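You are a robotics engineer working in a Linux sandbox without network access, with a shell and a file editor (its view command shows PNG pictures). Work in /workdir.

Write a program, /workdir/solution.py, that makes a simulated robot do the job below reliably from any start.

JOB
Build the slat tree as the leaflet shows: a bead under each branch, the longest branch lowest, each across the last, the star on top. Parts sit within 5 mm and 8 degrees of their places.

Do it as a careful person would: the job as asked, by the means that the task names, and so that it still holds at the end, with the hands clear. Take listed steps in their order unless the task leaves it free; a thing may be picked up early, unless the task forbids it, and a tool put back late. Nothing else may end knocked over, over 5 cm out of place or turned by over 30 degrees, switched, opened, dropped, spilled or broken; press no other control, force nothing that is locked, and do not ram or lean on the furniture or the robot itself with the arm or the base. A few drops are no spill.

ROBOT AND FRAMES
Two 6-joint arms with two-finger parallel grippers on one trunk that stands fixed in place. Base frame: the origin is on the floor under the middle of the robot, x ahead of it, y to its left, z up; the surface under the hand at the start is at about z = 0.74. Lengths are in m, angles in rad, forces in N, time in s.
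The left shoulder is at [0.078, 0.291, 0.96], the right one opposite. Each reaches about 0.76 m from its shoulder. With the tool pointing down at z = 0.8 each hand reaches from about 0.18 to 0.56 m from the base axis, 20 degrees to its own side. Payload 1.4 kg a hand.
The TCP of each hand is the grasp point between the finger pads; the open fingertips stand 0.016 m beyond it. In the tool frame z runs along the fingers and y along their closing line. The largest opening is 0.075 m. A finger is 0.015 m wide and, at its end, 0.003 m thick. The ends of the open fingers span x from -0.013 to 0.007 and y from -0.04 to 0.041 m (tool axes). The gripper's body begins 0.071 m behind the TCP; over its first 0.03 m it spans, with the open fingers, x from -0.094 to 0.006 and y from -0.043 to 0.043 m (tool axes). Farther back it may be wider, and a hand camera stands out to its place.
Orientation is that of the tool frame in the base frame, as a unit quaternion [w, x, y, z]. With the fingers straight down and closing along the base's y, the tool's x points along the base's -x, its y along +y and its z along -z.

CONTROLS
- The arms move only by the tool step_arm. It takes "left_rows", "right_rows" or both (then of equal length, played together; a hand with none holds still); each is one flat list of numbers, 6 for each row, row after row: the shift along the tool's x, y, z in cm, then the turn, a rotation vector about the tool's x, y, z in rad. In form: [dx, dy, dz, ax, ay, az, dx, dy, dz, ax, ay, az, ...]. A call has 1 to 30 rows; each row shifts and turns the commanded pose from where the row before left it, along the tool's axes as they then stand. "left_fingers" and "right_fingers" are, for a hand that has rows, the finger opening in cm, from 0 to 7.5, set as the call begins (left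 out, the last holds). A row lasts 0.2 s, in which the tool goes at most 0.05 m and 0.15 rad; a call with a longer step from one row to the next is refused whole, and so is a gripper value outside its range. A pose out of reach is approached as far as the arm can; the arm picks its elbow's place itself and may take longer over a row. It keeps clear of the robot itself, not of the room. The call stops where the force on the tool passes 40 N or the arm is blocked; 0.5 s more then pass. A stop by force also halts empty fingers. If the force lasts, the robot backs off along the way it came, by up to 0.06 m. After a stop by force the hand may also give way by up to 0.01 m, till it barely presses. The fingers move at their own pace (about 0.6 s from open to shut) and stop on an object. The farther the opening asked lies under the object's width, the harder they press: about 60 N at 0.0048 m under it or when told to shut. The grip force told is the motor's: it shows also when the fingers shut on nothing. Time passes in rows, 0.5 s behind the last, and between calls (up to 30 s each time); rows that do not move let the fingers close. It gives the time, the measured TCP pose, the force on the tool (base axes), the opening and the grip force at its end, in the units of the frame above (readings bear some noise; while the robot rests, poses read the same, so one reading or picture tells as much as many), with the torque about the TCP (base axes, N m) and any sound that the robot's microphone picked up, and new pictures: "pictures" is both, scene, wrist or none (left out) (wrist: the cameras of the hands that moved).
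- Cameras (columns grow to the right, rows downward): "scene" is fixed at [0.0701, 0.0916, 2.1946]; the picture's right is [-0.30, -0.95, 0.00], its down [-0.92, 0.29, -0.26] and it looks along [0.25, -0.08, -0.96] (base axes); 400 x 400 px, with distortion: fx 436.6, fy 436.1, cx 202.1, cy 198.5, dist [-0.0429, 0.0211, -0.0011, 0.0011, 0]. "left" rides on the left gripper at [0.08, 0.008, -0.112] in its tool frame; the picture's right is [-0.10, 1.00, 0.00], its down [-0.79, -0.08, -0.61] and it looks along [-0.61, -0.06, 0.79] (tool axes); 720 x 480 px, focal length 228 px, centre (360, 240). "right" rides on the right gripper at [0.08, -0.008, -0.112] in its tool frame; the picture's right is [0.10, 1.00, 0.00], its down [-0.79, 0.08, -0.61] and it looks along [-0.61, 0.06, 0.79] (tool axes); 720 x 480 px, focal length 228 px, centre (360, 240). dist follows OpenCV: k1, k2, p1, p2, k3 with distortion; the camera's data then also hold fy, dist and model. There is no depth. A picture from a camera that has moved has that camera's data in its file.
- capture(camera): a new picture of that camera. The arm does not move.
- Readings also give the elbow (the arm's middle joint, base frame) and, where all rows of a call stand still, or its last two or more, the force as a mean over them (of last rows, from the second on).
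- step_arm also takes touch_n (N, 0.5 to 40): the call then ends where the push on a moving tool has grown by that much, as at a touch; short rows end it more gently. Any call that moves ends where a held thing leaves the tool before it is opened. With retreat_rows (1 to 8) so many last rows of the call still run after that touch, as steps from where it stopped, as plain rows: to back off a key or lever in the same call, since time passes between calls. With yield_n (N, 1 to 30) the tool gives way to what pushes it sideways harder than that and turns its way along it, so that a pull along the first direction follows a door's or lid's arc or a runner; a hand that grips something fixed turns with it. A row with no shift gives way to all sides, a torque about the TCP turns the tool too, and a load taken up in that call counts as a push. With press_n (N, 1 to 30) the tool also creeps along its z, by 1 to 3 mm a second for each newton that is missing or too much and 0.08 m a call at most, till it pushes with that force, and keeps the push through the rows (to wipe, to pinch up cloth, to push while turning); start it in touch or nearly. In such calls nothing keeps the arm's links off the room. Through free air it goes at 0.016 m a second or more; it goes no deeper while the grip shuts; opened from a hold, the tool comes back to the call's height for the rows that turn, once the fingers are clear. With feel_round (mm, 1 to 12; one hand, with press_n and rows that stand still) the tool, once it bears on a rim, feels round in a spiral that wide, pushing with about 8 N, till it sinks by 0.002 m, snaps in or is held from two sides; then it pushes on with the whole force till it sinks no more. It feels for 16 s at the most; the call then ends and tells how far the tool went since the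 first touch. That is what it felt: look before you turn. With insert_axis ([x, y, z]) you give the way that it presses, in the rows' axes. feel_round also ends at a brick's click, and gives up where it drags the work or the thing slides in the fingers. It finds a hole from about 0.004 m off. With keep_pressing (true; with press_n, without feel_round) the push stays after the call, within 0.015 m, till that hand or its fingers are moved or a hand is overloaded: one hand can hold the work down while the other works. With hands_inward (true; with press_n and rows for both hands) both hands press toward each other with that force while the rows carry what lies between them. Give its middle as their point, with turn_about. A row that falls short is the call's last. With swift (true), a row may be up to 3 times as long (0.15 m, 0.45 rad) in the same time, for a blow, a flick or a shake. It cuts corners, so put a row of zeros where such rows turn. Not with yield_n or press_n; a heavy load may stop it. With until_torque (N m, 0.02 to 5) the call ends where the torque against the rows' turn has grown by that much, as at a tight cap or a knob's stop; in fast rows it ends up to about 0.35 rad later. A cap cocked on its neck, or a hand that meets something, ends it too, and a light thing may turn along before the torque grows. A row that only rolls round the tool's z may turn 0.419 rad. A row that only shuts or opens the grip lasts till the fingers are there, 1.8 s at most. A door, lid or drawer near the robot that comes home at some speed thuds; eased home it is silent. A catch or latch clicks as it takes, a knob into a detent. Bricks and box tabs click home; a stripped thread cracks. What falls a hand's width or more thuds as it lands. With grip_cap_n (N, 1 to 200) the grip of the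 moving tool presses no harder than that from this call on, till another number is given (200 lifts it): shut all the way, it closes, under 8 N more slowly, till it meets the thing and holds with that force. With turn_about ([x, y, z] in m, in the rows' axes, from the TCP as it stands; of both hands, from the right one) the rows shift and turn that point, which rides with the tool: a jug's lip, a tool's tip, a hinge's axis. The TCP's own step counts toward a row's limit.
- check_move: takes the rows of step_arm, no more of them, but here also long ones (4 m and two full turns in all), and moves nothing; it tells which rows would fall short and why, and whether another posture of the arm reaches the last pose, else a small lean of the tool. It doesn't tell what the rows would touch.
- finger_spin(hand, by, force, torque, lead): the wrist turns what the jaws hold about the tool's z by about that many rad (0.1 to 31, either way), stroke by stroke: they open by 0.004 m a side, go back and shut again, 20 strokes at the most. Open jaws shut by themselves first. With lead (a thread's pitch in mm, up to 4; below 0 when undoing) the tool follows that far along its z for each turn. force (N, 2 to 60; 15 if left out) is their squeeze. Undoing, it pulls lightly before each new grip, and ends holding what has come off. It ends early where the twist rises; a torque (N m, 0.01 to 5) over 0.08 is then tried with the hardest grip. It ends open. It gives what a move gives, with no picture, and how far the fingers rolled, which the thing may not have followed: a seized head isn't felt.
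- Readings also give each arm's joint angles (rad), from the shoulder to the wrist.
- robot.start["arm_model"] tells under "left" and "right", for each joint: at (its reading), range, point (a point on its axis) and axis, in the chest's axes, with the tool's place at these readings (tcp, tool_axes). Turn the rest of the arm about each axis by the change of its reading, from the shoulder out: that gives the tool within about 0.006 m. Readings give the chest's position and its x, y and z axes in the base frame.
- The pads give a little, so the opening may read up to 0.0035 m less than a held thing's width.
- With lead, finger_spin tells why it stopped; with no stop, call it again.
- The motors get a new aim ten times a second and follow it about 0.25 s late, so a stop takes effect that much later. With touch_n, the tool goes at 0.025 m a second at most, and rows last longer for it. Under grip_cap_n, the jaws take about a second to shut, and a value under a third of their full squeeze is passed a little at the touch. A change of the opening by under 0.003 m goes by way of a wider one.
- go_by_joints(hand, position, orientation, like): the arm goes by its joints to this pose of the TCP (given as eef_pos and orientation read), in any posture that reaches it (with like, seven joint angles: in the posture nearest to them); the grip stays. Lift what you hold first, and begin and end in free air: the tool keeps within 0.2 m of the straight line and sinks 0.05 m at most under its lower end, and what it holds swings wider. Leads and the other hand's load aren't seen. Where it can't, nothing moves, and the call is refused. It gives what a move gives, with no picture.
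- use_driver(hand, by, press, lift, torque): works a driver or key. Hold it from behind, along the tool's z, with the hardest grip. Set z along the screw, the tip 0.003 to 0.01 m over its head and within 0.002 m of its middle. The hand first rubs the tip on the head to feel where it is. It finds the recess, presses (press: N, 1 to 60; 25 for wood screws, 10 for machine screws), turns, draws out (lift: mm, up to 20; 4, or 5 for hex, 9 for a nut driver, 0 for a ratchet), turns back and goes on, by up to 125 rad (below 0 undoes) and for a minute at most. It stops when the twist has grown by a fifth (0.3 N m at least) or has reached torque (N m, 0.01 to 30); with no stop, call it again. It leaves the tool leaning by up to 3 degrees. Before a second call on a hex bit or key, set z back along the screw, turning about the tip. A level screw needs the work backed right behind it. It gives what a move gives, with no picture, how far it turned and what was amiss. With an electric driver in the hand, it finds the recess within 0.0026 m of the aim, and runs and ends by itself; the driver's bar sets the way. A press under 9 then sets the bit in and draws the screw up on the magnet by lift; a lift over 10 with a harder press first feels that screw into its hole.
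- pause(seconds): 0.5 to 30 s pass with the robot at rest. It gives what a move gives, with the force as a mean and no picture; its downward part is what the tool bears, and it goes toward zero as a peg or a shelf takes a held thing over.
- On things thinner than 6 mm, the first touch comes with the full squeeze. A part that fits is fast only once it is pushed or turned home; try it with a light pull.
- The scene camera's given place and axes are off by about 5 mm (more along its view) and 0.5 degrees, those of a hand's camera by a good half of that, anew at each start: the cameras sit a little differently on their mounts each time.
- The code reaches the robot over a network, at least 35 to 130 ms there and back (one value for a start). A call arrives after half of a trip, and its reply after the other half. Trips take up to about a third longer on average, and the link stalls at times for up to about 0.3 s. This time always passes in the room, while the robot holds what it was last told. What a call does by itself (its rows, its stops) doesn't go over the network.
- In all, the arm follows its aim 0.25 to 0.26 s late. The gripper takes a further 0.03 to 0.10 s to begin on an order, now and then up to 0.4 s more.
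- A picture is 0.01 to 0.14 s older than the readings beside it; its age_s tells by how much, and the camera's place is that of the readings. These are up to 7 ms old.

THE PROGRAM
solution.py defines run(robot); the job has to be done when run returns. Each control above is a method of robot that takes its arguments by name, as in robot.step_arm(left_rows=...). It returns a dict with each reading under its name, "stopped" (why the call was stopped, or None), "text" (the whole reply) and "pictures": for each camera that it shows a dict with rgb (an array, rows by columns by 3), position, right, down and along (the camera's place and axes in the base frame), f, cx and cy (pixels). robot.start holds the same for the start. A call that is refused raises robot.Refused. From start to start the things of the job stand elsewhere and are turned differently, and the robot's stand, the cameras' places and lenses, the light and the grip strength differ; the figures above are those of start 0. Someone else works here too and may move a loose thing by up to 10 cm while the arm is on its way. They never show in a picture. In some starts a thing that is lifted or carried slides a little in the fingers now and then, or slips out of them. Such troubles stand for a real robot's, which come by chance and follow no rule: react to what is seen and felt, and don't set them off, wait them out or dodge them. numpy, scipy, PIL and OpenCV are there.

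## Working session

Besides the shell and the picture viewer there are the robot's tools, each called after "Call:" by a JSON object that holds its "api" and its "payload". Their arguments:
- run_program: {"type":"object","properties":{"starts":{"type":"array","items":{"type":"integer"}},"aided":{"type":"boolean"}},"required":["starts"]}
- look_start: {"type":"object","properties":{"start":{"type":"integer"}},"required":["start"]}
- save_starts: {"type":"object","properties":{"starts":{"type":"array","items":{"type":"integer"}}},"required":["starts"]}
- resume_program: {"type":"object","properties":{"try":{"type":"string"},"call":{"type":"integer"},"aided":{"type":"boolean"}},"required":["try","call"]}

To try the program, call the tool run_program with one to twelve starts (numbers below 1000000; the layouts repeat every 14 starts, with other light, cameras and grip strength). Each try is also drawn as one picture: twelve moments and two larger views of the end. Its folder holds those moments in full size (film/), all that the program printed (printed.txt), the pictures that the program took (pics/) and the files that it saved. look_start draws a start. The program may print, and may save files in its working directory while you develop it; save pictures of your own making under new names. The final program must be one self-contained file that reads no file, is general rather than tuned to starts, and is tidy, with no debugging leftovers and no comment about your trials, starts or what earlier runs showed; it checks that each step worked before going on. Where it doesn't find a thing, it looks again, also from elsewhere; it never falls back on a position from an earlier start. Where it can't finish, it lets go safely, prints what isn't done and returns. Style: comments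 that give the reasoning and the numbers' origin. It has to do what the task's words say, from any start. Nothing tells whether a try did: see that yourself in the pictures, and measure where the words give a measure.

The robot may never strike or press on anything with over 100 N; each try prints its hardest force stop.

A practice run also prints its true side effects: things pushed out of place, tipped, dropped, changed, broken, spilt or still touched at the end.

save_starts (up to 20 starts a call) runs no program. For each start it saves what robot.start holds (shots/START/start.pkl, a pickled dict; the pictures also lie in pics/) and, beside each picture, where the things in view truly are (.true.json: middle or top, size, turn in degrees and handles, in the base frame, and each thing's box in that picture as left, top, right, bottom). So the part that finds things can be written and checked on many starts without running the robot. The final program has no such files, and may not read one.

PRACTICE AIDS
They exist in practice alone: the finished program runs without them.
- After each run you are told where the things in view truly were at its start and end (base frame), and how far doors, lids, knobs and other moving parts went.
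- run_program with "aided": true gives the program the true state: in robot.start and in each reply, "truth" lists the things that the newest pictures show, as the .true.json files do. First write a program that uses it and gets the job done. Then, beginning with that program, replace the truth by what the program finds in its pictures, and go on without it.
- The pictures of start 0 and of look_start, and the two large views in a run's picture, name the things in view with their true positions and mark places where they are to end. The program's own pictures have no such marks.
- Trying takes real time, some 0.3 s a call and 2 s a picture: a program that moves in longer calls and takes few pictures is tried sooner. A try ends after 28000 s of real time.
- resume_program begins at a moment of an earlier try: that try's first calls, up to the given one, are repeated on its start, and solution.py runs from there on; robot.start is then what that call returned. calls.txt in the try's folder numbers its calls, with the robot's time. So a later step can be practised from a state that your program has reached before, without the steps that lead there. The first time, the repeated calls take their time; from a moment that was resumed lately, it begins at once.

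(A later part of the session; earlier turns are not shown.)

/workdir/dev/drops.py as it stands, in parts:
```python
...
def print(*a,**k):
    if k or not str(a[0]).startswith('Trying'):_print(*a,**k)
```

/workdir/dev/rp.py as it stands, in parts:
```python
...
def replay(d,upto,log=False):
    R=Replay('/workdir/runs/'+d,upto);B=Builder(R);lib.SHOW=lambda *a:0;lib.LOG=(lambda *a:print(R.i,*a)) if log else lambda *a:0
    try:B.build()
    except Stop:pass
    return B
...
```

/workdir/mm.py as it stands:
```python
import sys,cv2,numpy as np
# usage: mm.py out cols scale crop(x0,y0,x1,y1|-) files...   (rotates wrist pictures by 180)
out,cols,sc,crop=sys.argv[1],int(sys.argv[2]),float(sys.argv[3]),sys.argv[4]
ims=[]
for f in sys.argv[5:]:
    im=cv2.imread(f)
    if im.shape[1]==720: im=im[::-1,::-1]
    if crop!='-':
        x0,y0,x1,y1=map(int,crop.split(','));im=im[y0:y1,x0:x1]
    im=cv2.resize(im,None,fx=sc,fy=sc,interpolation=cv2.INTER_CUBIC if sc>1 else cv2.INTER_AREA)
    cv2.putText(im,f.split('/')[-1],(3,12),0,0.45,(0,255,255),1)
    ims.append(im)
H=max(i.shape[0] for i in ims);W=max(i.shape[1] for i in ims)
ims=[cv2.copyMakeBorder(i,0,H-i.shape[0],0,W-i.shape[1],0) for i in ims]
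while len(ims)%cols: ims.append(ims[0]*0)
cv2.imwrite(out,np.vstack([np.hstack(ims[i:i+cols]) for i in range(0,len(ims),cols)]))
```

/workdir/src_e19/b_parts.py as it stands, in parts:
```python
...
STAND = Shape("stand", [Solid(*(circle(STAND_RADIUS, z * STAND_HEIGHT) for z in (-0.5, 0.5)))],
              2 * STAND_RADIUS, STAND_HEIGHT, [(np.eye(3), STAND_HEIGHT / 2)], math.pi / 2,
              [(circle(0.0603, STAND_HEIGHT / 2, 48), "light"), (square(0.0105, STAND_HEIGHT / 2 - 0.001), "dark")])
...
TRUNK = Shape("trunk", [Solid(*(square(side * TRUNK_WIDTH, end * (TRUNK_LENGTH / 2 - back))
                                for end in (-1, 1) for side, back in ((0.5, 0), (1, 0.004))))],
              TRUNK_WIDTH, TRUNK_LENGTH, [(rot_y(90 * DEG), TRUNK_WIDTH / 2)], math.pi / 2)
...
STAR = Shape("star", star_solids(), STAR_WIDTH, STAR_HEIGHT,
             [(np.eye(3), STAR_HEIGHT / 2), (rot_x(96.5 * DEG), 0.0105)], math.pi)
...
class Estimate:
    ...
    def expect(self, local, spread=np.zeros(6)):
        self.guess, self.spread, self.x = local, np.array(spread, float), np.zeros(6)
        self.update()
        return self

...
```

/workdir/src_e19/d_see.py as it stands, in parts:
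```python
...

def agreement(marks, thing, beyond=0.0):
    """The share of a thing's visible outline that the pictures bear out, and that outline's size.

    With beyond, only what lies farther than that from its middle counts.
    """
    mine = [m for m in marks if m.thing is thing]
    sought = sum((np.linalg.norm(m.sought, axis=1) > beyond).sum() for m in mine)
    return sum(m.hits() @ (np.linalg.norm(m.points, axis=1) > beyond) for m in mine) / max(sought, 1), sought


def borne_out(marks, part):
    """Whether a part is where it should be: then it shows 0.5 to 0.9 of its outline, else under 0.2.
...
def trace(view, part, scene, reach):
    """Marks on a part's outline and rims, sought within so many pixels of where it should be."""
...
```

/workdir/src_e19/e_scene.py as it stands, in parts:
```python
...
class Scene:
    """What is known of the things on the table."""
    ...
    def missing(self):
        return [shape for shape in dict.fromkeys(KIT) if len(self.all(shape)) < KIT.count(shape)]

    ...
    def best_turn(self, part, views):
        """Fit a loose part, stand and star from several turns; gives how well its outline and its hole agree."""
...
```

Call:
{"api": "run_program", "payload": {"starts": [52,53,54,55,56,57,58,59,60,61,62,63], "aided": true}}

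```text
start 52: the program ran to its end; ended at 1084 s after 564 calls; force stops 0; side effects: none; picture: runs/033_start52/film.png
truly, at the start (base frame, m): log slice stand middle [0.44, 0.027, 0.758], turned -2.0 degrees; square tree trunk middle [0.545, -0.2, 0.749], turned -90.0 degrees; tree bead middle [0.457, -0.083, 0.748], turned 96.0 degrees; tree branch middle [0.56, 0.4, 0.75], turned -89.0 degrees; tree bead middle [0.515, -0.089, 0.748], turned -15.0 degrees; tree branch middle [0.368, 0.356, 0.746], turned -86.0 degrees; tree bead middle [0.492, -0.291, 0.752], turned 19.0 degrees; tree branch middle [0.462, 0.385, 0.75], turned 51.0 degrees; tree bead middle [0.601, -0.327, 0.752], turned 179.0 degrees; tree branch middle [0.647, 0.465, 0.75], turned 171.0 degrees; tree bead middle [0.365, -0.271, 0.748], turned -164.0 degrees; tree branch middle [0.655, 0.127, 0.746], turned -61.0 degrees; tree bead middle [0.502, -0.398, 0.752], turned 167.0 degrees; tree branch middle [0.572, 0.167, 0.746], turned -2.0 degrees; tree bead middle [0.629, -0.278, 0.752], turned 101.0 degrees; tree branch middle [0.455, 0.144, 0.746], turned -177.0 degrees
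truly, at the end (base frame, m): log slice stand middle [0.44, 0.027, 0.758], turned -2.0 degrees; tree bead middle [0.44, 0.027, 0.784], turned 175.0 degrees; tree branch middle [0.44, 0.027, 0.798], turned 178.0 degrees; tree bead middle [0.44, 0.027, 0.812], turned 4.0 degrees; tree branch middle [0.44, 0.028, 0.826], turned 88.0 degrees; tree bead middle [0.44, 0.028, 0.923], turned 21.0 degrees; tree branch middle [0.44, 0.028, 0.853], turned -2.0 degrees; tree bead middle [0.44, 0.028, 0.867], turned -104.0 degrees; tree branch middle [0.44, 0.028, 0.881], turned 88.0 degrees; tree bead middle [0.441, 0.028, 0.951], turned -96.0 degrees; tree branch middle [0.44, 0.028, 0.909], turned -2.0 degrees; tree bead middle [0.441, 0.027, 0.895], turned -92.0 degrees; tree branch middle [0.44, 0.028, 0.937], turned -92.0 degrees; tree bead middle [0.44, 0.028, 0.839], turned 157.0 degrees; tree branch middle [0.44, 0.028, 0.965], turned 178.0 degrees; tree top star middle [0.44, 0.027, 1.002], turned -3.0 degrees
Trying again: the bead is no longer where it was
The tree is built.

start 53: the program ran to its end; ended at 1230 s after 598 calls; force stops 0; side effects: none; picture: runs/033_start53/film.png
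truly, at the start (base frame, m): log slice stand middle [0.386, -0.182, 0.758], turned 63.0 degrees; square tree trunk middle [0.395, -0.35, 0.749], turned -90.0 degrees; tree bead middle [0.264, -0.44, 0.752], turned 178.0 degrees; tree branch middle [0.296, -0.031, 0.746], turned -16.0 degrees; tree bead middle [0.324, -0.623, 0.748], turned -32.0 degrees; tree branch middle [0.507, 0.225, 0.75], turned -90.0 degrees; tree bead middle [0.554, -0.267, 0.748], turned 92.0 degrees; tree branch middle [0.283, 0.135, 0.75], turned -90.0 degrees; tree bead middle [0.245, -0.181, 0.748], turned -63.0 degrees; tree branch middle [0.617, 0.208, 0.746], turned -41.0 degrees; tree bead middle [0.218, -0.472, 0.748], turned 120.0 degrees; tree branch middle [0.532, -0.106, 0.746], turned 7.0 degrees; tree bead middle [0.253, -0.253, 0.748], turned 135.0 degrees; tree branch middle [0.335, 0.25, 0.75], turned 18.0 degrees; tree bead middle [0.512, -0.54, 0.752], turned -163.0 degrees; tree branch middle [0.212, 0.255, 0.746], turned 104.0 degrees
truly, at the end (base frame, m): log slice stand middle [0.387, -0.182, 0.758], turned 64.0 degrees; tree bead middle [0.386, -0.181, 0.923], turned 178.0 degrees; tree branch middle [0.387, -0.181, 0.798], turned 64.0 degrees; tree bead middle [0.387, -0.181, 0.867], turned 21.0 degrees; tree branch middle [0.387, -0.181, 0.826], turned -26.0 degrees; tree bead middle [0.387, -0.181, 0.812], turned 55.0 degrees; tree branch middle [0.387, -0.181, 0.853], turned -116.0 degrees; tree branch middle [0.386, -0.181, 0.881], turned -26.0 degrees; tree bead middle [0.387, -0.181, 0.951], turned 130.0 degrees; tree branch middle [0.386, -0.181, 0.909], turned 64.0 degrees; tree bead middle [0.386, -0.181, 0.895], turned 36.0 degrees; tree branch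 middle [0.386, -0.181, 0.937], turned 153.0 degrees; tree bead middle [0.387, -0.181, 0.839], turned -51.0 degrees; tree branch middle [0.387, -0.181, 0.965], turned -116.0 degrees; tree top star middle [0.387, -0.181, 1.002], turned 62.0 degrees; tree bead tray middle [0.395, -0.445, 0.747], turned -90.0 degrees
The tree is built.

start 54: the program ran to its end; ended at 168 s after 70 calls; force stops 0; side effects: none; picture: runs/033_start54/film.png
truly, at the start (base frame, m): log slice stand middle [0.548, 0.033, 0.758], turned -61.0 degrees; square tree trunk middle [0.517, -0.315, 0.749], turned -83.0 degrees; tree bead middle [0.605, -0.376, 0.752], turned 1.0 degrees; tree branch middle [0.495, 0.285, 0.75], turned -90.0 degrees; tree bead middle [0.478, -0.178, 0.748], turned -127.0 degrees; tree branch middle [0.607, 0.325, 0.75], turned -90.0 degrees; tree bead middle [0.391, -0.392, 0.752], turned 174.0 degrees; tree branch middle [0.375, 0.268, 0.75], turned -94.0 degrees; tree bead middle [0.387, -0.103, 0.748], turned 92.0 degrees; tree branch middle [0.388, 0.118, 0.746], turned 157.0 degrees; tree bead middle [0.496, -0.09, 0.748], turned -27.0 degrees; tree branch middle [0.432, 0.008, 0.746], turned -86.0 degrees; tree bead middle [0.387, -0.18, 0.748], turned 28.0 degrees; tree branch middle [0.379, 0.486, 0.746], turned 144.0 degrees; tree bead middle [0.669, -0.101, 0.748], turned 13.0 degrees; tree branch middle [0.551, 0.22, 0.75], turned 169.0 degrees
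truly, at the end (base frame, m): log slice stand middle [0.581, -0.06, 0.758], turned -62.0 degrees; square tree trunk middle [0.517, -0.315, 0.749], turned -83.0 degrees; tree bead middle [0.605, -0.376, 0.752], turned 1.0 degrees; tree branch middle [0.495, 0.285, 0.75], turned -90.0 degrees; tree bead middle [0.478, -0.178, 0.748], turned -127.0 degrees; tree branch middle [0.607, 0.325, 0.75], turned -90.0 degrees; tree bead middle [0.391, -0.392, 0.752], turned 174.0 degrees; tree branch middle [0.375, 0.268, 0.75], turned -94.0 degrees; tree bead middle [0.387, -0.103, 0.748], turned 92.0 degrees; tree branch middle [0.388, 0.118, 0.746], turned 157.0 degrees; tree bead middle [0.496, -0.09, 0.748], turned -27.0 degrees; tree branch middle [0.432, 0.008, 0.746], turned -86.0 degrees; tree bead middle [0.387, -0.18, 0.748], turned 28.0 degrees; tree branch middle [0.379, 0.486, 0.746], turned 144.0 degrees; tree bead middle [0.669, -0.101, 0.748], turned 13.0 degrees; tree branch middle [0.551, 0.22, 0.75], turned 169.0 degrees
Not mounted: stand, trunk, bead, 180 mm branch, bead, 158 mm branch, bead, 136 mm branch, bead, 114 mm branch, bead, 92 mm branch, bead, 70 mm branch, bead, 48 mm branch, star

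start 55: the program ran to its end; ended at 1071 s after 558 calls; force stops 0; side effects: none; picture: runs/033_start55/film.png
truly, at the start (base frame, m): log slice stand middle [0.464, 0.013, 0.758], turned -90.0 degrees; square tree trunk middle [0.445, -0.15, 0.749], turned -90.0 degrees; tree bead middle [0.557, -0.352, 0.752], turned 67.0 degrees; tree branch middle [0.405, 0.418, 0.75], turned 96.0 degrees; tree bead middle [0.333, 0.003, 0.748], turned 17.0 degrees; tree branch middle [0.551, 0.442, 0.75], turned -90.0 degrees; tree bead middle [0.282, 0.013, 0.748], turned -101.0 degrees; tree branch middle [0.328, 0.35, 0.75], turned -90.0 degrees; tree bead middle [0.619, 0.022, 0.748], turned -50.0 degrees; tree branch middle [0.359, 0.12, 0.746], turned -2.0 degrees; tree bead middle [0.397, -0.347, 0.752], turned 44.0 degrees; tree branch middle [0.607, 0.104, 0.746], turned 160.0 degrees; tree bead middle [0.397, -0.435, 0.748], turned -127.0 degrees; tree branch middle [0.391, 0.559, 0.746], turned -154.0 degrees; tree bead middle [0.541, -0.247, 0.752], turned 125.0 degrees; tree branch middle [0.741, 0.381, 0.746], turned 21.0 degrees
truly, at the end (base frame, m): log slice stand middle [0.466, 0.014, 0.758], turned -89.0 degrees; tree bead middle [0.465, 0.014, 0.923], turned 161.0 degrees; tree branch middle [0.466, 0.014, 0.798], turned 1.0 degrees; tree bead middle [0.466, 0.014, 0.839], turned 64.0 degrees; tree branch middle [0.466, 0.014, 0.826], turned 89.0 degrees; tree bead middle [0.465, 0.014, 0.895], turned -21.0 degrees; tree branch middle [0.466, 0.014, 0.853], turned -180.0 degrees; tree bead middle [0.466, 0.014, 0.784], turned -83.0 degrees; tree branch middle [0.466, 0.014, 0.881], turned -90.0 degrees; tree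 bead middle [0.465, 0.014, 0.951], turned 22.0 degrees; tree branch middle [0.465, 0.014, 0.909], turned -180.0 degrees; tree bead middle [0.466, 0.014, 0.867], turned -111.0 degrees; tree branch middle [0.465, 0.014, 0.937], turned 90.0 degrees; tree bead middle [0.466, 0.015, 0.812], turned 179.0 degrees; tree branch middle [0.466, 0.014, 0.965], turned 0.0 degrees; tree top star middle [0.465, 0.014, 1.002], turned 180.0 degrees
The tree is built.

start 56: the program ran to its end; ended at 1040 s after 540 calls; force stops 0; side effects: none; picture: runs/033_start56/film.png
truly, at the start (base frame, m): log slice stand middle [0.518, 0.029, 0.758], turned -176.0 degrees; square tree trunk middle [0.435, -0.256, 0.749], turned -87.0 degrees; tree bead middle [0.292, -0.122, 0.748], turned 94.0 degrees; tree branch middle [0.377, 0.33, 0.75], turned -86.0 degrees; tree bead middle [0.311, 0.038, 0.748], turned 173.0 degrees; tree branch middle [0.519, 0.144, 0.746], turned 177.0 degrees; tree bead middle [0.333, -0.324, 0.752], turned -24.0 degrees; tree branch middle [0.269, 0.272, 0.75], turned -86.0 degrees; tree bead middle [0.348, -0.029, 0.748], turned -113.0 degrees; tree branch middle [0.671, 0.334, 0.746], turned -55.0 degrees; tree bead middle [0.355, -0.147, 0.748], turned -111.0 degrees; tree branch middle [0.251, 0.049, 0.746], turned -113.0 degrees; tree bead middle [0.35, -0.382, 0.752], turned 177.0 degrees; tree branch middle [0.301, 0.394, 0.75], turned 43.0 degrees; tree bead middle [0.55, -0.412, 0.752], turned -91.0 degrees; tree branch middle [0.329, 0.487, 0.746], turned -63.0 degrees
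truly, at the end (base frame, m): log slice stand middle [0.518, 0.03, 0.758], turned -165.0 degrees; tree bead middle [0.517, 0.03, 0.895], turned 171.0 degrees; tree branch middle [0.518, 0.03, 0.798], turned -165.0 degrees; tree bead middle [0.517, 0.03, 0.867], turned -98.0 degrees; tree branch middle [0.518, 0.03, 0.826], turned 104.0 degrees; tree bead middle [0.517, 0.03, 0.951], turned 66.0 degrees; tree branch middle [0.517, 0.03, 0.853], turned -165.0 degrees; tree bead middle [0.518, 0.031, 0.784], turned 9.0 degrees; tree branch middle [0.517, 0.03, 0.881], turned -76.0 degrees; tree bead middle [0.518, 0.03, 0.812], turned -51.0 degrees; tree branch middle [0.517, 0.03, 0.909], turned 14.0 degrees; tree bead middle [0.517, 0.03, 0.923], turned -83.0 degrees; tree branch middle [0.517, 0.03, 0.937], turned -76.0 degrees; tree bead middle [0.518, 0.03, 0.839], turned -22.0 degrees; tree branch middle [0.517, 0.03, 0.965], turned -166.0 degrees; tree top star middle [0.518, 0.029, 1.002], turned 14.0 degrees
The tree is built.

start 57: the program ran to its end; ended at 1498 s after 734 calls; force stops 0; side effects: none; picture: runs/033_start57/film.png
truly, at the start (base frame, m): log slice stand middle [0.4, 0.018, 0.758], turned -128.0 degrees; square tree trunk middle [0.463, -0.141, 0.749], turned -90.0 degrees; tree bead middle [0.274, -0.287, 0.748], turned -49.0 degrees; tree branch middle [0.433, 0.183, 0.746], turned -179.0 degrees; tree bead middle [0.329, -0.307, 0.752], turned -122.0 degrees; tree branch middle [0.708, 0.383, 0.746], turned -63.0 degrees; tree bead middle [0.545, -0.319, 0.752], turned -92.0 degrees; tree branch middle [0.333, 0.335, 0.75], turned -90.0 degrees; tree bead middle [0.264, -0.034, 0.748], turned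 -53.0 degrees; tree branch middle [0.542, 0.351, 0.75], turned -80.0 degrees; tree bead middle [0.559, -0.194, 0.752], turned -110.0 degrees; tree branch middle [0.598, 0.17, 0.746], turned 71.0 degrees; tree bead middle [0.383, -0.187, 0.752], turned 39.0 degrees; tree branch middle [0.456, 0.31, 0.75], turned 123.0 degrees; tree bead middle [0.408, -0.267, 0.752], turned 58.0 degrees; tree branch middle [0.558, 0.057, 0.746], turned -56.0 degrees
truly, at the end (base frame, m): log slice stand middle [0.406, 0.025, 0.758], turned -128.0 degrees; tree bead middle [0.405, 0.025, 0.923], turned -10.0 degrees; tree branch middle [0.406, 0.025, 0.798], turned 141.0 degrees; tree bead middle [0.405, 0.025, 0.951], turned 178.0 degrees; tree branch middle [0.406, 0.025, 0.826], turned 51.0 degrees; tree bead middle [0.405, 0.025, 0.839], turned 11.0 degrees; tree branch middle [0.406, 0.025, 0.853], turned 142.0 degrees; tree bead middle [0.406, 0.025, 0.784], turned 166.0 degrees; tree branch middle [0.405, 0.025, 0.881], turned 51.0 degrees; tree bead middle [0.406, 0.025, 0.812], turned -87.0 degrees; tree branch middle [0.405, 0.025, 0.909], turned -39.0 degrees; tree bead middle [0.406, 0.025, 0.867], turned 46.0 degrees; tree branch middle [0.405, 0.025, 0.937], turned -129.0 degrees; tree bead middle [0.406, 0.024, 0.895], turned 54.0 degrees; tree branch middle [0.405, 0.025, 0.965], turned -38.0 degrees; tree top star middle [0.405, 0.026, 1.002], turned -39.0 degrees
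Trying again: no hand gets at the 158 mm branch
The tree is built.

start 58: the program ran to its end; ended at 1356 s after 649 calls; force stops 0; side effects: none; picture: runs/033_start58/film.png
truly, at the start (base frame, m): log slice stand middle [0.432, -0.081, 0.758], turned -90.0 degrees; square tree trunk middle [0.345, -0.3, 0.749], turned -90.0 degrees; tree bead middle [0.241, -0.133, 0.748], turned -87.0 degrees; tree branch middle [0.274, 0.243, 0.75], turned 105.0 degrees; tree bead middle [0.339, -0.486, 0.752], turned 179.0 degrees; tree branch middle [0.457, 0.275, 0.75], turned -90.0 degrees; tree bead middle [0.191, -0.148, 0.748], turned 115.0 degrees; tree branch middle [0.176, 0.201, 0.746], turned -91.0 degrees; tree bead middle [0.304, -0.621, 0.748], turned 56.0 degrees; tree branch middle [0.401, 0.295, 0.75], turned -90.0 degrees; tree branch middle [0.428, 0.15, 0.75], turned 5.0 degrees; tree bead middle [0.227, -0.218, 0.748], turned 61.0 degrees; tree branch middle [0.223, 0.414, 0.746], turned -145.0 degrees; tree bead middle [0.299, -0.367, 0.752], turned -1.0 degrees; tree branch middle [0.262, 0.019, 0.746], turned -134.0 degrees; tree top star middle [0.608, -0.356, 0.771], turned 38.0 degrees
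truly, at the end (base frame, m): log slice stand middle [0.437, -0.08, 0.758], turned -89.0 degrees; tree bead middle [0.438, -0.081, 0.784], turned -78.0 degrees; tree branch middle [0.437, -0.08, 0.798], turned 1.0 degrees; tree bead middle [0.437, -0.08, 0.812], turned -15.0 degrees; tree branch middle [0.437, -0.08, 0.826], turned -89.0 degrees; tree bead middle [0.437, -0.08, 0.923], turned 68.0 degrees; tree branch middle [0.437, -0.08, 0.853], turned -179.0 degrees; tree bead middle [0.438, -0.08, 0.867], turned -176.0 degrees; tree branch middle [0.437, -0.08, 0.881], turned -89.0 degrees; tree bead middle [0.437, -0.08, 0.951], turned 142.0 degrees; tree branch middle [0.437, -0.08, 0.909], turned 1.0 degrees; tree bead middle [0.437, -0.08, 0.895], turned 157.0 degrees; tree branch middle [0.437, -0.08, 0.937], turned -90.0 degrees; tree bead middle [0.438, -0.08, 0.839], turned 138.0 degrees; tree branch middle [0.438, -0.08, 0.965], turned 0.0 degrees; tree top star middle [0.437, -0.08, 1.002], turned 0.0 degrees
Trying again: the 48 mm branch did not go on
The tree is built.

start 59: the program ran to its end; ended at 1034 s after 553 calls; force stops 0; side effects: none; picture: runs/033_start59/film.png
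truly, at the start (base frame, m): log slice stand middle [0.396, 0.017, 0.758], turned 97.0 degrees; square tree trunk middle [0.493, -0.316, 0.749], turned -86.0 degrees; tree bead middle [0.511, 0.019, 0.748], turned -87.0 degrees; tree branch middle [0.433, 0.302, 0.75], turned -85.0 degrees; tree bead middle [0.553, -0.189, 0.748], turned 58.0 degrees; tree branch middle [0.541, 0.351, 0.75], turned -85.0 degrees; tree bead middle [0.332, -0.149, 0.748], turned -31.0 degrees; tree branch middle [0.281, 0.035, 0.746], turned -85.0 degrees; tree bead middle [0.306, -0.092, 0.748], turned 21.0 degrees; tree branch middle [0.483, 0.366, 0.75], turned -85.0 degrees; tree bead middle [0.551, -0.112, 0.748], turned 139.0 degrees; tree branch middle [0.543, 0.226, 0.75], turned -152.0 degrees; tree bead middle [0.429, -0.099, 0.748], turned 151.0 degrees; tree branch middle [0.351, 0.4, 0.75], turned -158.0 degrees; tree bead middle [0.264, -0.286, 0.748], turned 47.0 degrees; tree branch middle [0.758, 0.25, 0.746], turned 5.0 degrees
truly, at the end (base frame, m): log slice stand middle [0.398, 0.018, 0.758], turned 98.0 degrees; tree bead middle [0.398, 0.018, 0.784], turned -63.0 degrees; tree branch middle [0.398, 0.018, 0.798], turned -82.0 degrees; tree bead middle [0.398, 0.018, 0.839], turned 135.0 degrees; tree branch middle [0.398, 0.018, 0.826], turned -173.0 degrees; tree bead middle [0.398, 0.018, 0.895], turned -60.0 degrees; tree branch middle [0.398, 0.018, 0.853], turned -83.0 degrees; tree bead middle [0.398, 0.018, 0.923], turned -15.0 degrees; tree branch middle [0.398, 0.018, 0.881], turned -171.0 degrees; tree bead middle [0.398, 0.019, 0.812], turned -170.0 degrees; tree branch middle [0.398, 0.018, 0.909], turned 97.0 degrees; tree bead middle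 [0.398, 0.018, 0.867], turned 152.0 degrees; tree branch middle [0.398, 0.018, 0.937], turned -172.0 degrees; tree bead middle [0.399, 0.018, 0.951], turned 104.0 degrees; tree branch middle [0.398, 0.018, 0.965], turned -82.0 degrees; tree top star middle [0.399, 0.018, 1.002], turned 98.0 degrees
The tree is built.

start 60: the program ran to its end; ended at 1144 s after 590 calls; force stops 0; side effects: none; picture: runs/033_start60/film.png
truly, at the start (base frame, m): log slice stand middle [0.44, -0.012, 0.758], turned 144.0 degrees; square tree trunk middle [0.408, -0.308, 0.749], turned -90.0 degrees; tree bead middle [0.476, -0.142, 0.748], turned -21.0 degrees; tree branch middle [0.653, 0.283, 0.746], turned 100.0 degrees; tree bead middle [0.252, -0.593, 0.748], turned -157.0 degrees; tree branch middle [0.507, 0.275, 0.75], turned -90.0 degrees; tree bead middle [0.286, -0.153, 0.748], turned -156.0 degrees; tree branch middle [0.291, 0.254, 0.75], turned -84.0 degrees; tree bead middle [0.568, -0.042, 0.748], turned 45.0 degrees; tree branch middle [0.412, 0.296, 0.75], turned -73.0 degrees; tree bead middle [0.225, -0.236, 0.748], turned -56.0 degrees; tree branch middle [0.451, 0.163, 0.75], turned -90.0 degrees; tree bead middle [0.454, -0.392, 0.752], turned 0.0 degrees; tree branch middle [0.385, 0.166, 0.75], turned 76.0 degrees; tree bead middle [0.285, -0.048, 0.748], turned -168.0 degrees; tree branch middle [0.357, 0.43, 0.746], turned -51.0 degrees
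truly, at the end (base frame, m): log slice stand middle [0.442, -0.01, 0.758], turned 143.0 degrees; tree branch middle [0.442, -0.01, 0.798], turned 143.0 degrees; tree bead middle [0.442, -0.011, 0.923], turned -83.0 degrees; tree branch middle [0.442, -0.01, 0.826], turned 53.0 degrees; tree bead middle [0.442, -0.01, 0.895], turned 164.0 degrees; tree branch middle [0.442, -0.01, 0.853], turned -37.0 degrees; tree bead middle [0.442, -0.01, 0.784], turned 74.0 degrees; tree branch middle [0.442, -0.01, 0.881], turned 53.0 degrees; tree bead middle [0.442, -0.01, 0.951], turned 9.0 degrees; tree branch middle [0.442, -0.01, 0.909], turned -37.0 degrees; tree bead middle [0.442, -0.01, 0.839], turned -32.0 degrees; tree branch middle [0.442, -0.01, 0.937], turned 53.0 degrees; tree bead middle [0.442, -0.01, 0.867], turned -122.0 degrees; tree branch middle [0.442, -0.01, 0.965], turned -38.0 degrees; tree top star middle [0.441, -0.01, 1.002], turned 142.0 degrees; tree bead tray middle [0.407, -0.403, 0.747], turned -90.0 degrees
Trying again: the right hand missed the trunk
Trying again: the trunk is no longer where it was
The tree is built.

start 61: the program ran to its end; ended at 1417 s after 700 calls; force stops 0; side effects: none; picture: runs/033_start61/film.png
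truly, at the start (base frame, m): log slice stand middle [0.41, 0.001, 0.758], turned -7.0 degrees; square tree trunk middle [0.494, -0.148, 0.749], turned -90.0 degrees; tree bead middle [0.685, 0.133, 0.748], turned -42.0 degrees; tree branch middle [0.488, 0.354, 0.75], turned -93.0 degrees; tree bead middle [0.686, -0.335, 0.748], turned 131.0 degrees; tree branch middle [0.748, 0.389, 0.746], turned -67.0 degrees; tree bead middle [0.418, -0.319, 0.752], turned 104.0 degrees; tree branch middle [0.395, 0.366, 0.75], turned -146.0 degrees; tree bead middle [0.69, -0.009, 0.748], turned -66.0 degrees; tree branch middle [0.608, 0.361, 0.75], turned -78.0 degrees; tree bead middle [0.627, -0.24, 0.752], turned 131.0 degrees; tree branch middle [0.619, 0.07, 0.746], turned -173.0 degrees; tree bead middle [0.559, -0.29, 0.752], turned -29.0 degrees; tree branch middle [0.424, 0.56, 0.746], turned 126.0 degrees; tree bead middle [0.606, 0.004, 0.748], turned 51.0 degrees; tree branch middle [0.338, 0.155, 0.746], turned 66.0 degrees
truly, at the end (base frame, m): log slice stand middle [0.41, 0.001, 0.758], turned -6.0 degrees; tree bead middle [0.41, 0.001, 0.895], turned -75.0 degrees; tree branch middle [0.41, 0.001, 0.798], turned 174.0 degrees; tree bead middle [0.41, 0.001, 0.923], turned 162.0 degrees; tree branch middle [0.41, 0.001, 0.826], turned 84.0 degrees; tree bead middle [0.41, 0.001, 0.839], turned 85.0 degrees; tree branch middle [0.41, 0.001, 0.853], turned 174.0 degrees; tree bead middle [0.41, 0.002, 0.951], turned 44.0 degrees; tree branch middle [0.41, 0.001, 0.881], turned -96.0 degrees; tree bead middle [0.41, 0.001, 0.867], turned -176.0 degrees; tree branch middle [0.41, 0.001, 0.909], turned 174.0 degrees; tree bead middle [0.41, 0.001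, 0.812], turned 71.0 degrees; tree branch middle [0.41, 0.001, 0.937], turned 84.0 degrees; tree bead middle [0.41, 0.001, 0.784], turned 32.0 degrees; tree branch middle [0.41, 0.002, 0.965], turned -6.0 degrees; tree top star middle [0.41, 0.002, 1.002], turned 174.0 degrees
Trying again: the left hand is held up
Trying again: the left hand is held up
Trying again: the left hand can't reach a pose
Trying again: the bead is no longer where it was
Trying again: the bead is no longer where it was
The tree is built.

start 62: the program ran to its end; ended at 1150 s after 595 calls; force stops 0; side effects: none; picture: runs/033_start62/film.png
truly, at the start (base frame, m): log slice stand middle [0.483, -0.013, 0.758], turned -167.0 degrees; square tree trunk middle [0.388, -0.218, 0.749], turned -92.0 degrees; tree bead middle [0.345, -0.345, 0.752], turned -179.0 degrees; tree branch middle [0.391, 0.351, 0.75], turned -86.0 degrees; tree bead middle [0.27, -0.378, 0.752], turned -85.0 degrees; tree branch middle [0.694, 0.408, 0.746], turned -122.0 degrees; tree bead middle [0.413, -0.339, 0.752], turned -28.0 degrees; tree branch middle [0.282, 0.294, 0.75], turned -86.0 degrees; tree bead middle [0.313, -0.111, 0.748], turned -44.0 degrees; tree branch middle [0.335, 0.304, 0.75], turned -80.0 degrees; tree bead middle [0.269, 0.041, 0.748], turned -18.0 degrees; tree branch middle [0.334, 0.101, 0.746], turned -79.0 degrees; tree bead middle [0.601, -0.24, 0.748], turned -33.0 degrees; tree branch middle [0.459, 0.266, 0.75], turned 59.0 degrees; tree bead middle [0.502, -0.435, 0.752], turned 26.0 degrees; tree branch middle [0.25, 0.114, 0.746], turned 7.0 degrees
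truly, at the end (base frame, m): log slice stand middle [0.486, -0.012, 0.758], turned -165.0 degrees; tree bead middle [0.486, -0.013, 0.867], turned -78.0 degrees; tree branch middle [0.486, -0.013, 0.798], turned 105.0 degrees; tree bead middle [0.486, -0.012, 0.923], turned 34.0 degrees; tree branch middle [0.486, -0.013, 0.826], turned -165.0 degrees; tree bead middle [0.486, -0.013, 0.839], turned -51.0 degrees; tree branch middle [0.486, -0.013, 0.853], turned -75.0 degrees; tree bead middle [0.486, -0.013, 0.784], turned 56.0 degrees; tree branch middle [0.486, -0.013, 0.881], turned -165.0 degrees; tree bead middle [0.486, -0.012, 0.895], turned 67.0 degrees; tree branch middle [0.486, -0.013, 0.909], turned -75.0 degrees; tree bead middle [0.486, -0.013, 0.812], turned -9.0 degrees; tree branch middle [0.486, -0.013, 0.937], turned 15.0 degrees; tree bead middle [0.486, -0.013, 0.951], turned 39.0 degrees; tree branch middle [0.486, -0.012, 0.965], turned -75.0 degrees; tree top star middle [0.486, -0.013, 1.002], turned 105.0 degrees
Trying again: the 48 mm branch did not go on
The tree is built.

start 63: the program ran to its end; ended at 1075 s after 579 calls; force stops 0; side effects: none; picture: runs/033_start63/film.png
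truly, at the start (base frame, m): log slice stand middle [0.355, 0.065, 0.758], turned 12.0 degrees; square tree trunk middle [0.445, -0.25, 0.749], turned -90.0 degrees; tree bead middle [0.691, -0.275, 0.748], turned -174.0 degrees; tree branch middle [0.397, 0.246, 0.75], turned 47.0 degrees; tree bead middle [0.301, -0.546, 0.748], turned 84.0 degrees; tree branch middle [0.555, 0.259, 0.75], turned 84.0 degrees; tree bead middle [0.405, -0.132, 0.748], turned 177.0 degrees; tree branch middle [0.536, 0.075, 0.746], turned -110.0 degrees; tree bead middle [0.597, -0.09, 0.748], turned 176.0 degrees; tree branch middle [0.497, 0.364, 0.75], turned -92.0 degrees; tree bead middle [0.269, -0.425, 0.748], turned 156.0 degrees; tree branch middle [0.493, 0.232, 0.75], turned -92.0 degrees; tree bead middle [0.266, -0.335, 0.748], turned 35.0 degrees; tree branch middle [0.369, 0.372, 0.75], turned -25.0 degrees; tree bead middle [0.322, -0.115, 0.748], turned 166.0 degrees; tree branch middle [0.75, 0.253, 0.746], turned 26.0 degrees
truly, at the end (base frame, m): log slice stand middle [0.355, 0.068, 0.758], turned 12.0 degrees; tree bead middle [0.355, 0.068, 0.867], turned -98.0 degrees; tree branch middle [0.355, 0.068, 0.798], turned -78.0 degrees; tree bead middle [0.355, 0.068, 0.895], turned 122.0 degrees; tree branch middle [0.355, 0.068, 0.826], turned 12.0 degrees; tree bead middle [0.355, 0.068, 0.839], turned 179.0 degrees; tree branch middle [0.355, 0.068, 0.853], turned -78.0 degrees; tree bead middle [0.354, 0.068, 0.812], turned -117.0 degrees; tree branch middle [0.355, 0.068, 0.881], turned -168.0 degrees; tree bead middle [0.355, 0.068, 0.951], turned 96.0 degrees; tree branch middle [0.355, 0.068, 0.909], turned -78.0 degrees; tree bead middle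 [0.354, 0.068, 0.923], turned -21.0 degrees; tree branch middle [0.355, 0.068, 0.937], turned 12.0 degrees; tree bead middle [0.355, 0.068, 0.784], turned 63.0 degrees; tree branch middle [0.355, 0.068, 0.965], turned -78.0 degrees; tree top star middle [0.354, 0.068, 1.002], turned 102.0 degrees
The tree is built.
```

```bash
cd /workdir; cat runs/033_start54/log.txt | cut -c1-200 | head -70; ls runs/033_start54 | head -40; cat dev/lg.sh; cat dev/rp.py
```

```text
[26 13s] search 
[26 13s] sighted []
[28 13s] search 
[28 13s] sighted []
[30 13s] search 
[30 13s] sighted []
[32 14s] search 
[32 14s] sighted []
[34 14s] search 
[34 14s] sighted []
[36 14s] search 
[36 14s] sighted []
[38 14s] search 
[38 14s] sighted []
[40 15s] search 
[40 15s] sighted [('stand', 0.77, array([544.76,  34.93, 761.1 ]))]
[45 15s] tilts [  1.49 760.98   1.46 760.28   1.45 764.27   0.22 770.83   0.18 775.35]
[45 15s] examined stand 0.42/871 d[-35.7  93.4   2.3] tilt 0.0/0 yaw -150.2/-62 z0.758
[45 15s] admitted stand False 3 [545.31  33.39 760.27] [0. 0. 1.]
[47 16s] search 
[47 16s] MOVED bead [ 0.61 -0.38] 0.2071 79 0.5196 True
[47 16s] sighted []
[51 16s] search 
[51 16s] sighted []
[53 16s] search 
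[53 16s] sighted []
[55 16s] search 
[55 16s] sighted []
[58 16s] search 
[58 16s] sighted [('stand', 0.77, array([577.91, -57.47, 763.28]))]
[67 17s] tilts [  1.4  760.5    1.43 760.53   1.42 760.73   1.48 762.47   0.26 771.43]
[67 18s] examined stand 0.45/990 d[ 0.2 -0.7  0.2] tilt 0.0/0 yaw -153.8/-62 z0.758
[67 18s] admitted stand False 3 [581.24 -60.72 758.16] [0. 0. 1.]
calls.txt
film
film.png
log.pkl
log.txt
pics
printed.txt
show_0026_search.jpg
show_0028_search.jpg
show_0030_search.jpg
show_0032_search.jpg
show_0034_search.jpg
show_0036_search.jpg
show_0038_search.jpg
show_0040_search.jpg
show_0045_examined.jpg
show_0047_search.jpg
show_0051_search.jpg
show_0053_search.jpg
show_0055_search.jpg
show_0058_search.jpg
show_0067_examined.jpg
solution.py
awk -v a=$2 -v b=$3 '{n=substr($1,2)+0; if(n>=a&&n<=b)print}' /workdir/runs/$1/log.txt | grep -v -E "sighted \[\]|search $|settle|tilts|in hand|width" | cut -c1-200; echo
"""Replay: run the current source against a recorded run's replies (no robot); stops where the calls differ."""
from lib import *
import lib
class Stop(BaseException):pass
class Replay:
    class Refused(Exception):pass
    def __init__(s,d,upto):
        s.L=load(d);s.i=0;s.upto=upto;s.start=s.get(0)
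    def get(s,i):
        r=s.L[i][2]
        if isinstance(r,str):raise s.Refused(r)
        s.last=dict(r,pictures={c:pic(p) for c,p in r['pictures'].items()});return s.last
    def __getattr__(s,n):
        def f(**k):
            s.i+=1
            if s.i>s.upto or s.i>=len(s.L):raise Stop
            n0,k0,_=s.L[s.i]
            if n0!=n or set(k)!=set(k0) or any(np.shape(k[a])!=np.shape(k0[a]) or (not isinstance(k[a],str) and not np.allclose(k[a],k0[a],atol=.05)) for a in k):print('DIFFERS at',s.i);raise Stop
            return s.get(s.i)
        return f
def replay(d,upto,log=False):
    R=Replay('/workdir/runs/'+d,upto);B=Builder(R);lib.SHOW=lambda *a:0;lib.LOG=(lambda *a:print(R.i,*a)) if log else lambda *a:0
    try:B.build()
    except Stop:pass
    return B
if __name__=='__main__':
    B=replay(sys.argv[1],int(sys.argv[2]))
    for a in B.arms:print(a.name,a.errors['zero']/DEG,a.errors['sag']/DEG,a.errors['foot'])
```

```bash
cd /workdir; for s in 57 58 60 61 62; do echo == $s; grep -n "MISHAP\|HEARD" runs/033_start$s/log.txt | cut -c1-200; done; grep -c HEARD runs/033_start*/log.txt
```

```text
== 57
150:[220 65s] MISHAP no hand gets at the 158 mm branch
== 58
451:[608 89s] MISHAP the 48 mm branch did not go on
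== 60
8:[37 15s] MISHAP the right hand missed the trunk
16:[47 15s] MISHAP the trunk is no longer where it was
== 61
136:[201 44s] MISHAP the left hand is held up
149:[216 50s] MISHAP the left hand is held up
435:[569 90s] MISHAP the left hand can't reach a pose
451:[581 92s] MISHAP the bead is no longer where it was
459:[590 93s] MISHAP the bead is no longer where it was
== 62
424:[557 75s] MISHAP the 48 mm branch did not go on
runs/033_start52/log.txt:0
runs/033_start53/log.txt:0
runs/033_start54/log.txt:0
runs/033_start55/log.txt:0
runs/033_start56/log.txt:0
runs/033_start57/log.txt:0
runs/033_start58/log.txt:0
runs/033_start59/log.txt:0
runs/033_start60/log.txt:0
runs/033_start61/log.txt:0
runs/033_start62/log.txt:0
runs/033_start63/log.txt:0
```

```bash
cd /workdir; python3 mm.py v1.png 1 1 - runs/033_start54/show_0045_examined.jpg runs/033_start54/show_0067_examined.jpg; grep -h "stand stand" runs/03*/log.txt runs/025*/log.txt | head -5; cat dev/lib.py
```

```text
[26 17s] stand stand 0.00/0 d[-2.2  2.3  0. ] tilt 0.0/0 yaw 121.4/-61 z0.758
[28 17s] stand stand 0.00/0 d[-1.3  2.4  0. ] tilt 0.0/0 yaw 119.4/-61 z0.758
[30 18s] stand stand 0.00/0 d[-3.2  0.4  0. ] tilt 0.0/0 yaw 122.0/-61 z0.758
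[59 19s] stand stand 0.00/0 d[-1.6  2.3  0. ] tilt 0.0/0 yaw -52.9/-58 z0.758
[61 19s] stand stand 0.00/0 d[-1.2  3.1  0. ] tilt 0.0/0 yaw 29.1/-58 z0.758
import os;os.environ['OMP_NUM_THREADS']='1'
import glob,pickle,json,sys,time
LOG=print
for f in sorted(glob.glob('/workdir/src/*.py')): exec(compile(open(f).read(),f,'exec'))
cv2.setNumThreads(1)
np.set_printoptions(precision=3,suppress=True,linewidth=190)
def load(d):
    L=pickle.load(open(d+'/log.pkl','rb'));files={c:iter(sorted(glob.glob(f'{d}/pics/*_{c}.png'),key=lambda f:int(f.split('/')[-1].split('_')[0]))) for c in('left','right','scene')}
    for n,k,r in L:
        if isinstance(r,dict):
            for c,p in r['pictures'].items(): p['file']=next(files[c],None)
    return L
def pic(p): return dict(p,rgb=cv2.imread(p['file'])[...,::-1].copy())
def sdir(s): return glob.glob(f'/workdir/runs/00[56]_start{s}')[0]
def truth(L):
    out={}
    for n,k,r in L:
        for t in r.get('truth',[]): out[(t['name'],tuple(t['centre']))]=t
    return list(out.values())
def survey_views(s):
    L=load(sdir(s));st=L[0][2];arms=[Arm(n,st) for n in('left','right')]
    yield arms,truth(L)
    for n,k,r in L:
        for a in arms:
            for row in np.reshape(k.get(a.name+'_rows',[]),(-1,6)): a.aim=a.aim@pose(rot(row[3:]),row[:3]/100)
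            a.now=Posture(a,r,a.now)
            if k:a.now.lag=a.solve(a.aim)[0]-a.now.q
        for a,o in zip(arms,arms[::-1]): yield View(a,pic(r['pictures'][a.name]),o)
def draw(view,parts,marks=(),sc=2,rgb=None):
    m=view.maps;g=m[...,0];im=np.dstack([g*np.exp(-m[...,2]),g,g*np.exp(m[...,1])]).clip(0,255).astype(np.uint8)
    im=cv2.resize(im,None,fx=sc,fy=sc,interpolation=cv2.INTER_CUBIC)
    for p in parts:
        for so,T in (p.pieces() if hasattr(p,'pieces') else [p]):
            P=apply(T,so.corners)
            if view.ahead(P)[:,2].min()>.01: cv2.polylines(im,[np.int32(((hull_of(view.project(P))+.5)*sc-.5)*8)],True,(255,0,255),1,cv2.LINE_AA,3)
    for k in marks:
        if k.view is view:
            for u in k.pixels: cv2.circle(im,tuple(np.int32((u+.5)*sc)),1,(255,255,0),-1)
    return im[::-1,::-1].copy()
def calibrated(s):
    G=survey_views(s);arms,tr=next(G);c=pickle.load(open(f'/workdir/dev/cal{s}.pkl','rb'))
    for a,x in zip(arms,c['x']):a.x=x;a.update()
    V=list(G)
    for v,x in zip(V,c['vx']):v.x=x;v.update()
    S=Scene();S.parts=[Part(KIT[k],T) for k,T in c['parts']];S.trays=c['trays'];S.boards=c['boards']
    return arms,V,S,tr
```

View /workdir/v1.png

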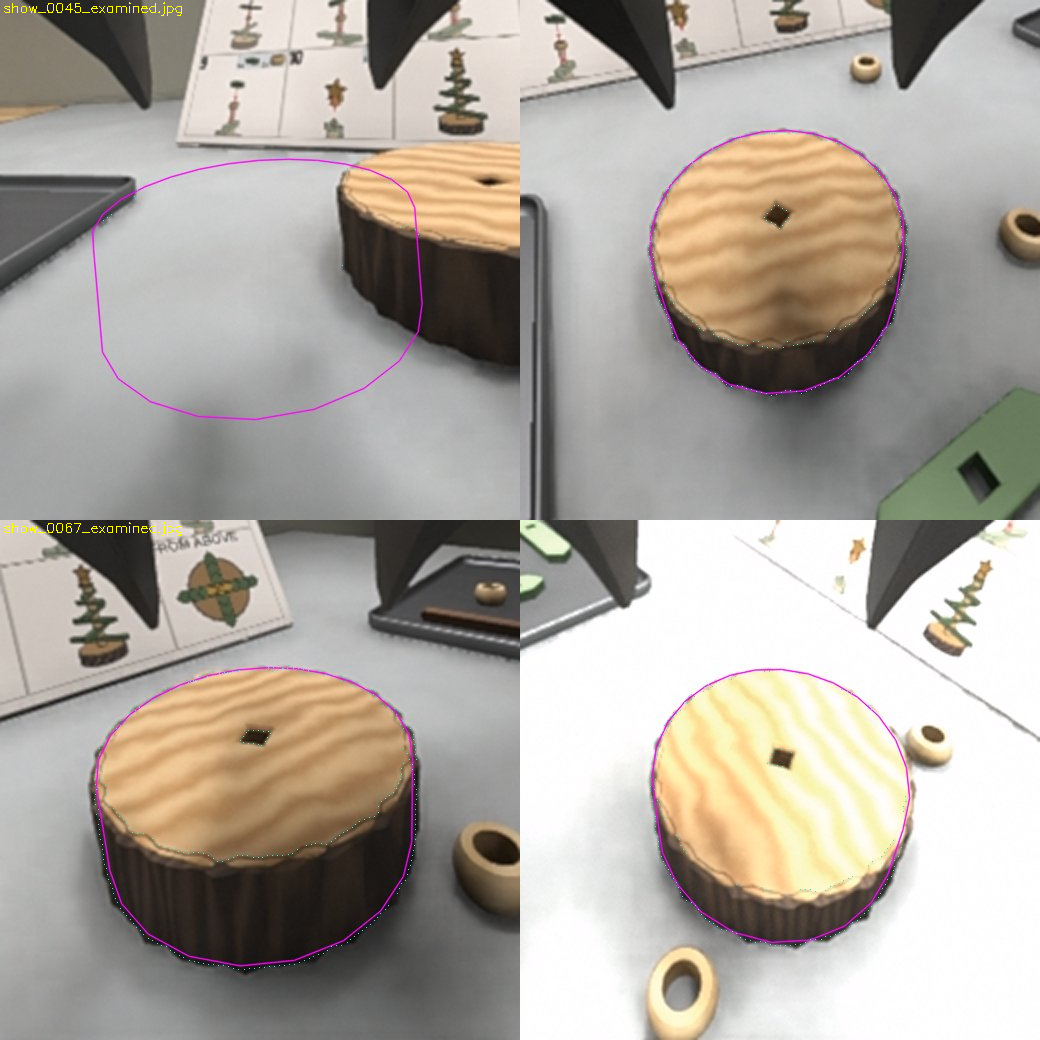

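```bash
cd /workdir/dev; cat > t40.py <<'E'
from rp import *
import lib
oa=Scene.admit
def admit(s,part,views):
    if part.shape in (STAND,STAR,TRUNK) and part.shape in s.missing():
        T=part.T
        print(part.shape.name,T[:3,3],s.best_turn(part,views),part.T[:3,3]); 
        if part.shape is STAND:
            m=[k for v in views for k in trace(v,part,s.things,2)]
            print('  agreement',agreement(m,part),borne_out(m,part),[(k,np.round(agreement([x for x in m if x.kind==k],part),2)) for k in('stand','light','dark')])
        part.expect(T)
    oa(s,part,views)
Scene.admit=admit
for d in sys.argv[1:]:
    print(d);B=replay(d,25)
E
python3 t40.py 033_start54 033_start52 033_start53 033_start55 033_start56 033_start57 & python3 t40.py 033_start58 033_start59 033_start60 033_start61 033_start62 033_start63 > /tmp/o2; wait; cat /tmp/o2
```

```text
033_start54
trunk [ 0.515 -0.316  0.748] (np.float64(0.7813065076693605), np.float64(0.5813065076693604)) [ 0.514 -0.316  0.751]
star [ 0.544 -0.568  0.771] (np.float64(0.600320997243881), 0.0) [ 0.544 -0.568  0.771]
stand [0.545 0.034 0.759] (np.float64(0.48909698904257026), np.float64(0.8703993226791107)) [0.546 0.032 0.758]
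  agreement (np.float64(0.48580270769955874), np.int64(3289)) True [('stand', array([   0.55, 1734.  ])), ('light', array([   0.4, 1499. ])), ('dark', array([ 0.87, 56.  ]))]
033_start52
trunk [ 0.544 -0.199  0.749] (np.float64(0.9479408561580237), np.float64(0.7479408561580236)) [ 0.545 -0.199  0.749]
stand [0.44  0.028 0.758] (np.float64(0.6709448771919111), np.float64(0.8989764583027896)) [0.44  0.028 0.758]
  agreement (np.float64(0.6724821557276178), np.int64(3484)) True [('stand', array([   0.7, 1865. ])), ('light', array([   0.63, 1542.  ])), ('dark', array([ 0.91, 77.  ]))]
star [ 0.73  -0.278  0.772] (np.float64(0.7506297099397179), 0.0) [ 0.73  -0.278  0.772]
033_start53
trunk [ 0.394 -0.349  0.749] (np.float64(0.9116928436370634), np.float64(0.7116928436370633)) [ 0.394 -0.349  0.75 ]
stand [ 0.385 -0.181  0.758] (np.float64(0.6446118059072387), np.float64(0.9347877054608649)) [ 0.385 -0.181  0.758]
  agreement (np.float64(0.6435474408690135), np.int64(3176)) True [('stand', array([   0.66, 1647.  ])), ('light', array([   0.61, 1449.  ])), ('dark', array([ 0.94, 80.  ]))]
star [ 0.583 -0.344  0.772] (np.float64(0.6426309191144456), 0.0) [ 0.584 -0.344  0.771]
033_start55
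trunk [ 0.443 -0.15   0.749] (np.float64(0.9547015080384695), np.float64(0.7547015080384696)) [ 0.444 -0.15   0.749]
stand [0.462 0.013 0.757] (np.float64(0.6757981832992183), np.float64(0.9306505401797194)) [0.463 0.013 0.757]
  agreement (np.float64(0.6762755128238753), np.int64(3429)) True [('stand', array([   0.71, 1834.  ])), ('light', array([   0.62, 1513.  ])), ('dark', array([ 0.93, 82.  ]))]
star [ 0.731 -0.217  0.771] (np.float64(0.7162601760803358), 0.0) [ 0.732 -0.217  0.77 ]
033_start56
star [ 0.492 -0.109  0.77 ] (np.float64(0.7370338339785434), 0.0) [ 0.492 -0.109  0.77 ]
trunk [ 0.434 -0.257  0.748] (np.float64(0.9007940694496154), np.float64(0.7007940694496153)) [ 0.434 -0.257  0.748]
stand [0.517 0.029 0.756] (np.float64(0.6421887378483068), np.float64(0.8475553237324526)) [0.517 0.028 0.756]
  agreement (np.float64(0.6417918961996661), np.int64(3348)) True [('stand', array([   0.69, 1760.  ])), ('light', array([   0.58, 1524.  ])), ('dark', array([ 0.85, 64.  ]))]
033_start57
star [ 0.605 -0.023  0.77 ] (np.float64(0.7590315305383869), 0.0) [ 0.605 -0.023  0.77 ]
stand [0.399 0.019 0.757] (np.float64(0.64984523914941), np.float64(0.9071501624651566)) [0.399 0.019 0.757]
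  agreement (np.float64(0.6518594493721042), np.int64(3462)) True [('stand', array([   0.68, 1839.  ])), ('light', array([   0.6, 1506. ])), ('dark', array([  0.91, 117.  ]))]
trunk [ 0.462 -0.14   0.748] (np.float64(0.9526573056362891), np.float64(0.7526573056362891)) [ 0.463 -0.14   0.748]
033_start58
trunk [ 0.345 -0.3    0.748] (np.float64(0.8775969407706079), np.float64(0.677596940770608)) [ 0.345 -0.301  0.748]
stand [ 0.431 -0.081  0.756] (np.float64(0.613011266875726), np.float64(0.9022889505228936)) [ 0.432 -0.081  0.756]
  agreement (np.float64(0.6128843780090872), np.int64(3226)) True [('stand', array([   0.66, 1691.  ])), ('light', array([   0.54, 1437.  ])), ('dark', array([ 0.9, 98. ]))]
star [ 0.607 -0.355  0.771] (np.float64(0.5609241578997061), 0.0) [ 0.609 -0.355  0.768]
033_start59
stand [0.395 0.017 0.758] (np.float64(0.6391457006668144), np.float64(0.9270995055835574)) [0.395 0.017 0.758]
  agreement (np.float64(0.6405966449891412), np.int64(3737)) True [('stand', array([   0.66, 1959.  ])), ('light', array([   0.6, 1664. ])), ('dark', array([  0.93, 114.  ]))]
trunk [ 0.493 -0.316  0.749] (np.float64(0.9030830683612803), np.float64(0.7030830683612803)) [ 0.493 -0.316  0.75 ]
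star [ 0.589 -0.381  0.774] (np.float64(0.7827602132560036), 0.0) [ 0.588 -0.381  0.776]
033_start60
stand [ 0.44  -0.013  0.758] (np.float64(0.6704374223350369), np.float64(0.9352359585271183)) [ 0.44  -0.012  0.758]
  agreement (np.float64(0.6713133110482765), np.int64(3491)) True [('stand', array([   0.68, 1864.  ])), ('light', array([   0.64, 1528.  ])), ('dark', array([ 0.94, 99.  ]))]
trunk [ 0.408 -0.308  0.749] (np.float64(0.9471546702470244), np.float64(0.7471546702470244)) [ 0.408 -0.308  0.749]
star [ 0.537 -0.454  0.774] (np.float64(0.8097769841995183), 0.0) [ 0.537 -0.453  0.775]
033_start61
trunk [ 0.493 -0.148  0.749] (np.float64(0.9490246391263489), np.float64(0.7490246391263489)) [ 0.493 -0.148  0.749]
stand [0.409 0.001 0.758] (np.float64(0.6511201531446877), np.float64(0.8983404194386004)) [0.409 0.001 0.758]
  agreement (np.float64(0.6502577117154388), np.int64(3450)) True [('stand', array([   0.69, 1835.  ])), ('light', array([   0.59, 1507.  ])), ('dark', array([  0.9, 108. ]))]
star [ 0.495 -0.425  0.771] (np.float64(0.7448504306692767), 0.0) [ 0.495 -0.425  0.771]
033_start62
trunk [ 0.388 -0.217  0.749] (np.float64(0.946104153416603), np.float64(0.7461041534166031)) [ 0.389 -0.217  0.749]
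stand [ 0.483 -0.013  0.757] (np.float64(0.6312765364552426), np.float64(0.9199871415726915)) [ 0.484 -0.013  0.757]
  agreement (np.float64(0.6312716177480581), np.int64(3396)) True [('stand', array([   0.68, 1809.  ])), ('light', array([   0.56, 1510.  ])), ('dark', array([ 0.92, 77.  ]))]
star [ 0.658 -0.277  0.772] (np.float64(0.7206697707073015), 0.0) [ 0.659 -0.277  0.771]
033_start63
trunk [ 0.445 -0.251  0.75 ] (np.float64(0.9096056619195757), np.float64(0.7096056619195756)) [ 0.445 -0.251  0.75 ]
stand [0.354 0.065 0.758] (np.float64(0.5904425541139044), np.float64(0.8717994809565311)) [0.354 0.065 0.758]
  agreement (np.float64(0.5916009171438551), np.int64(3792)) True [('stand', array([   0.65, 1956.  ])), ('light', array([   0.51, 1735.  ])), ('dark', array([  0.87, 101.  ]))]
star [ 0.713 -0.333  0.772] (np.float64(0.6969404232041523), 0.0) [ 0.713 -0.333  0.771]
```

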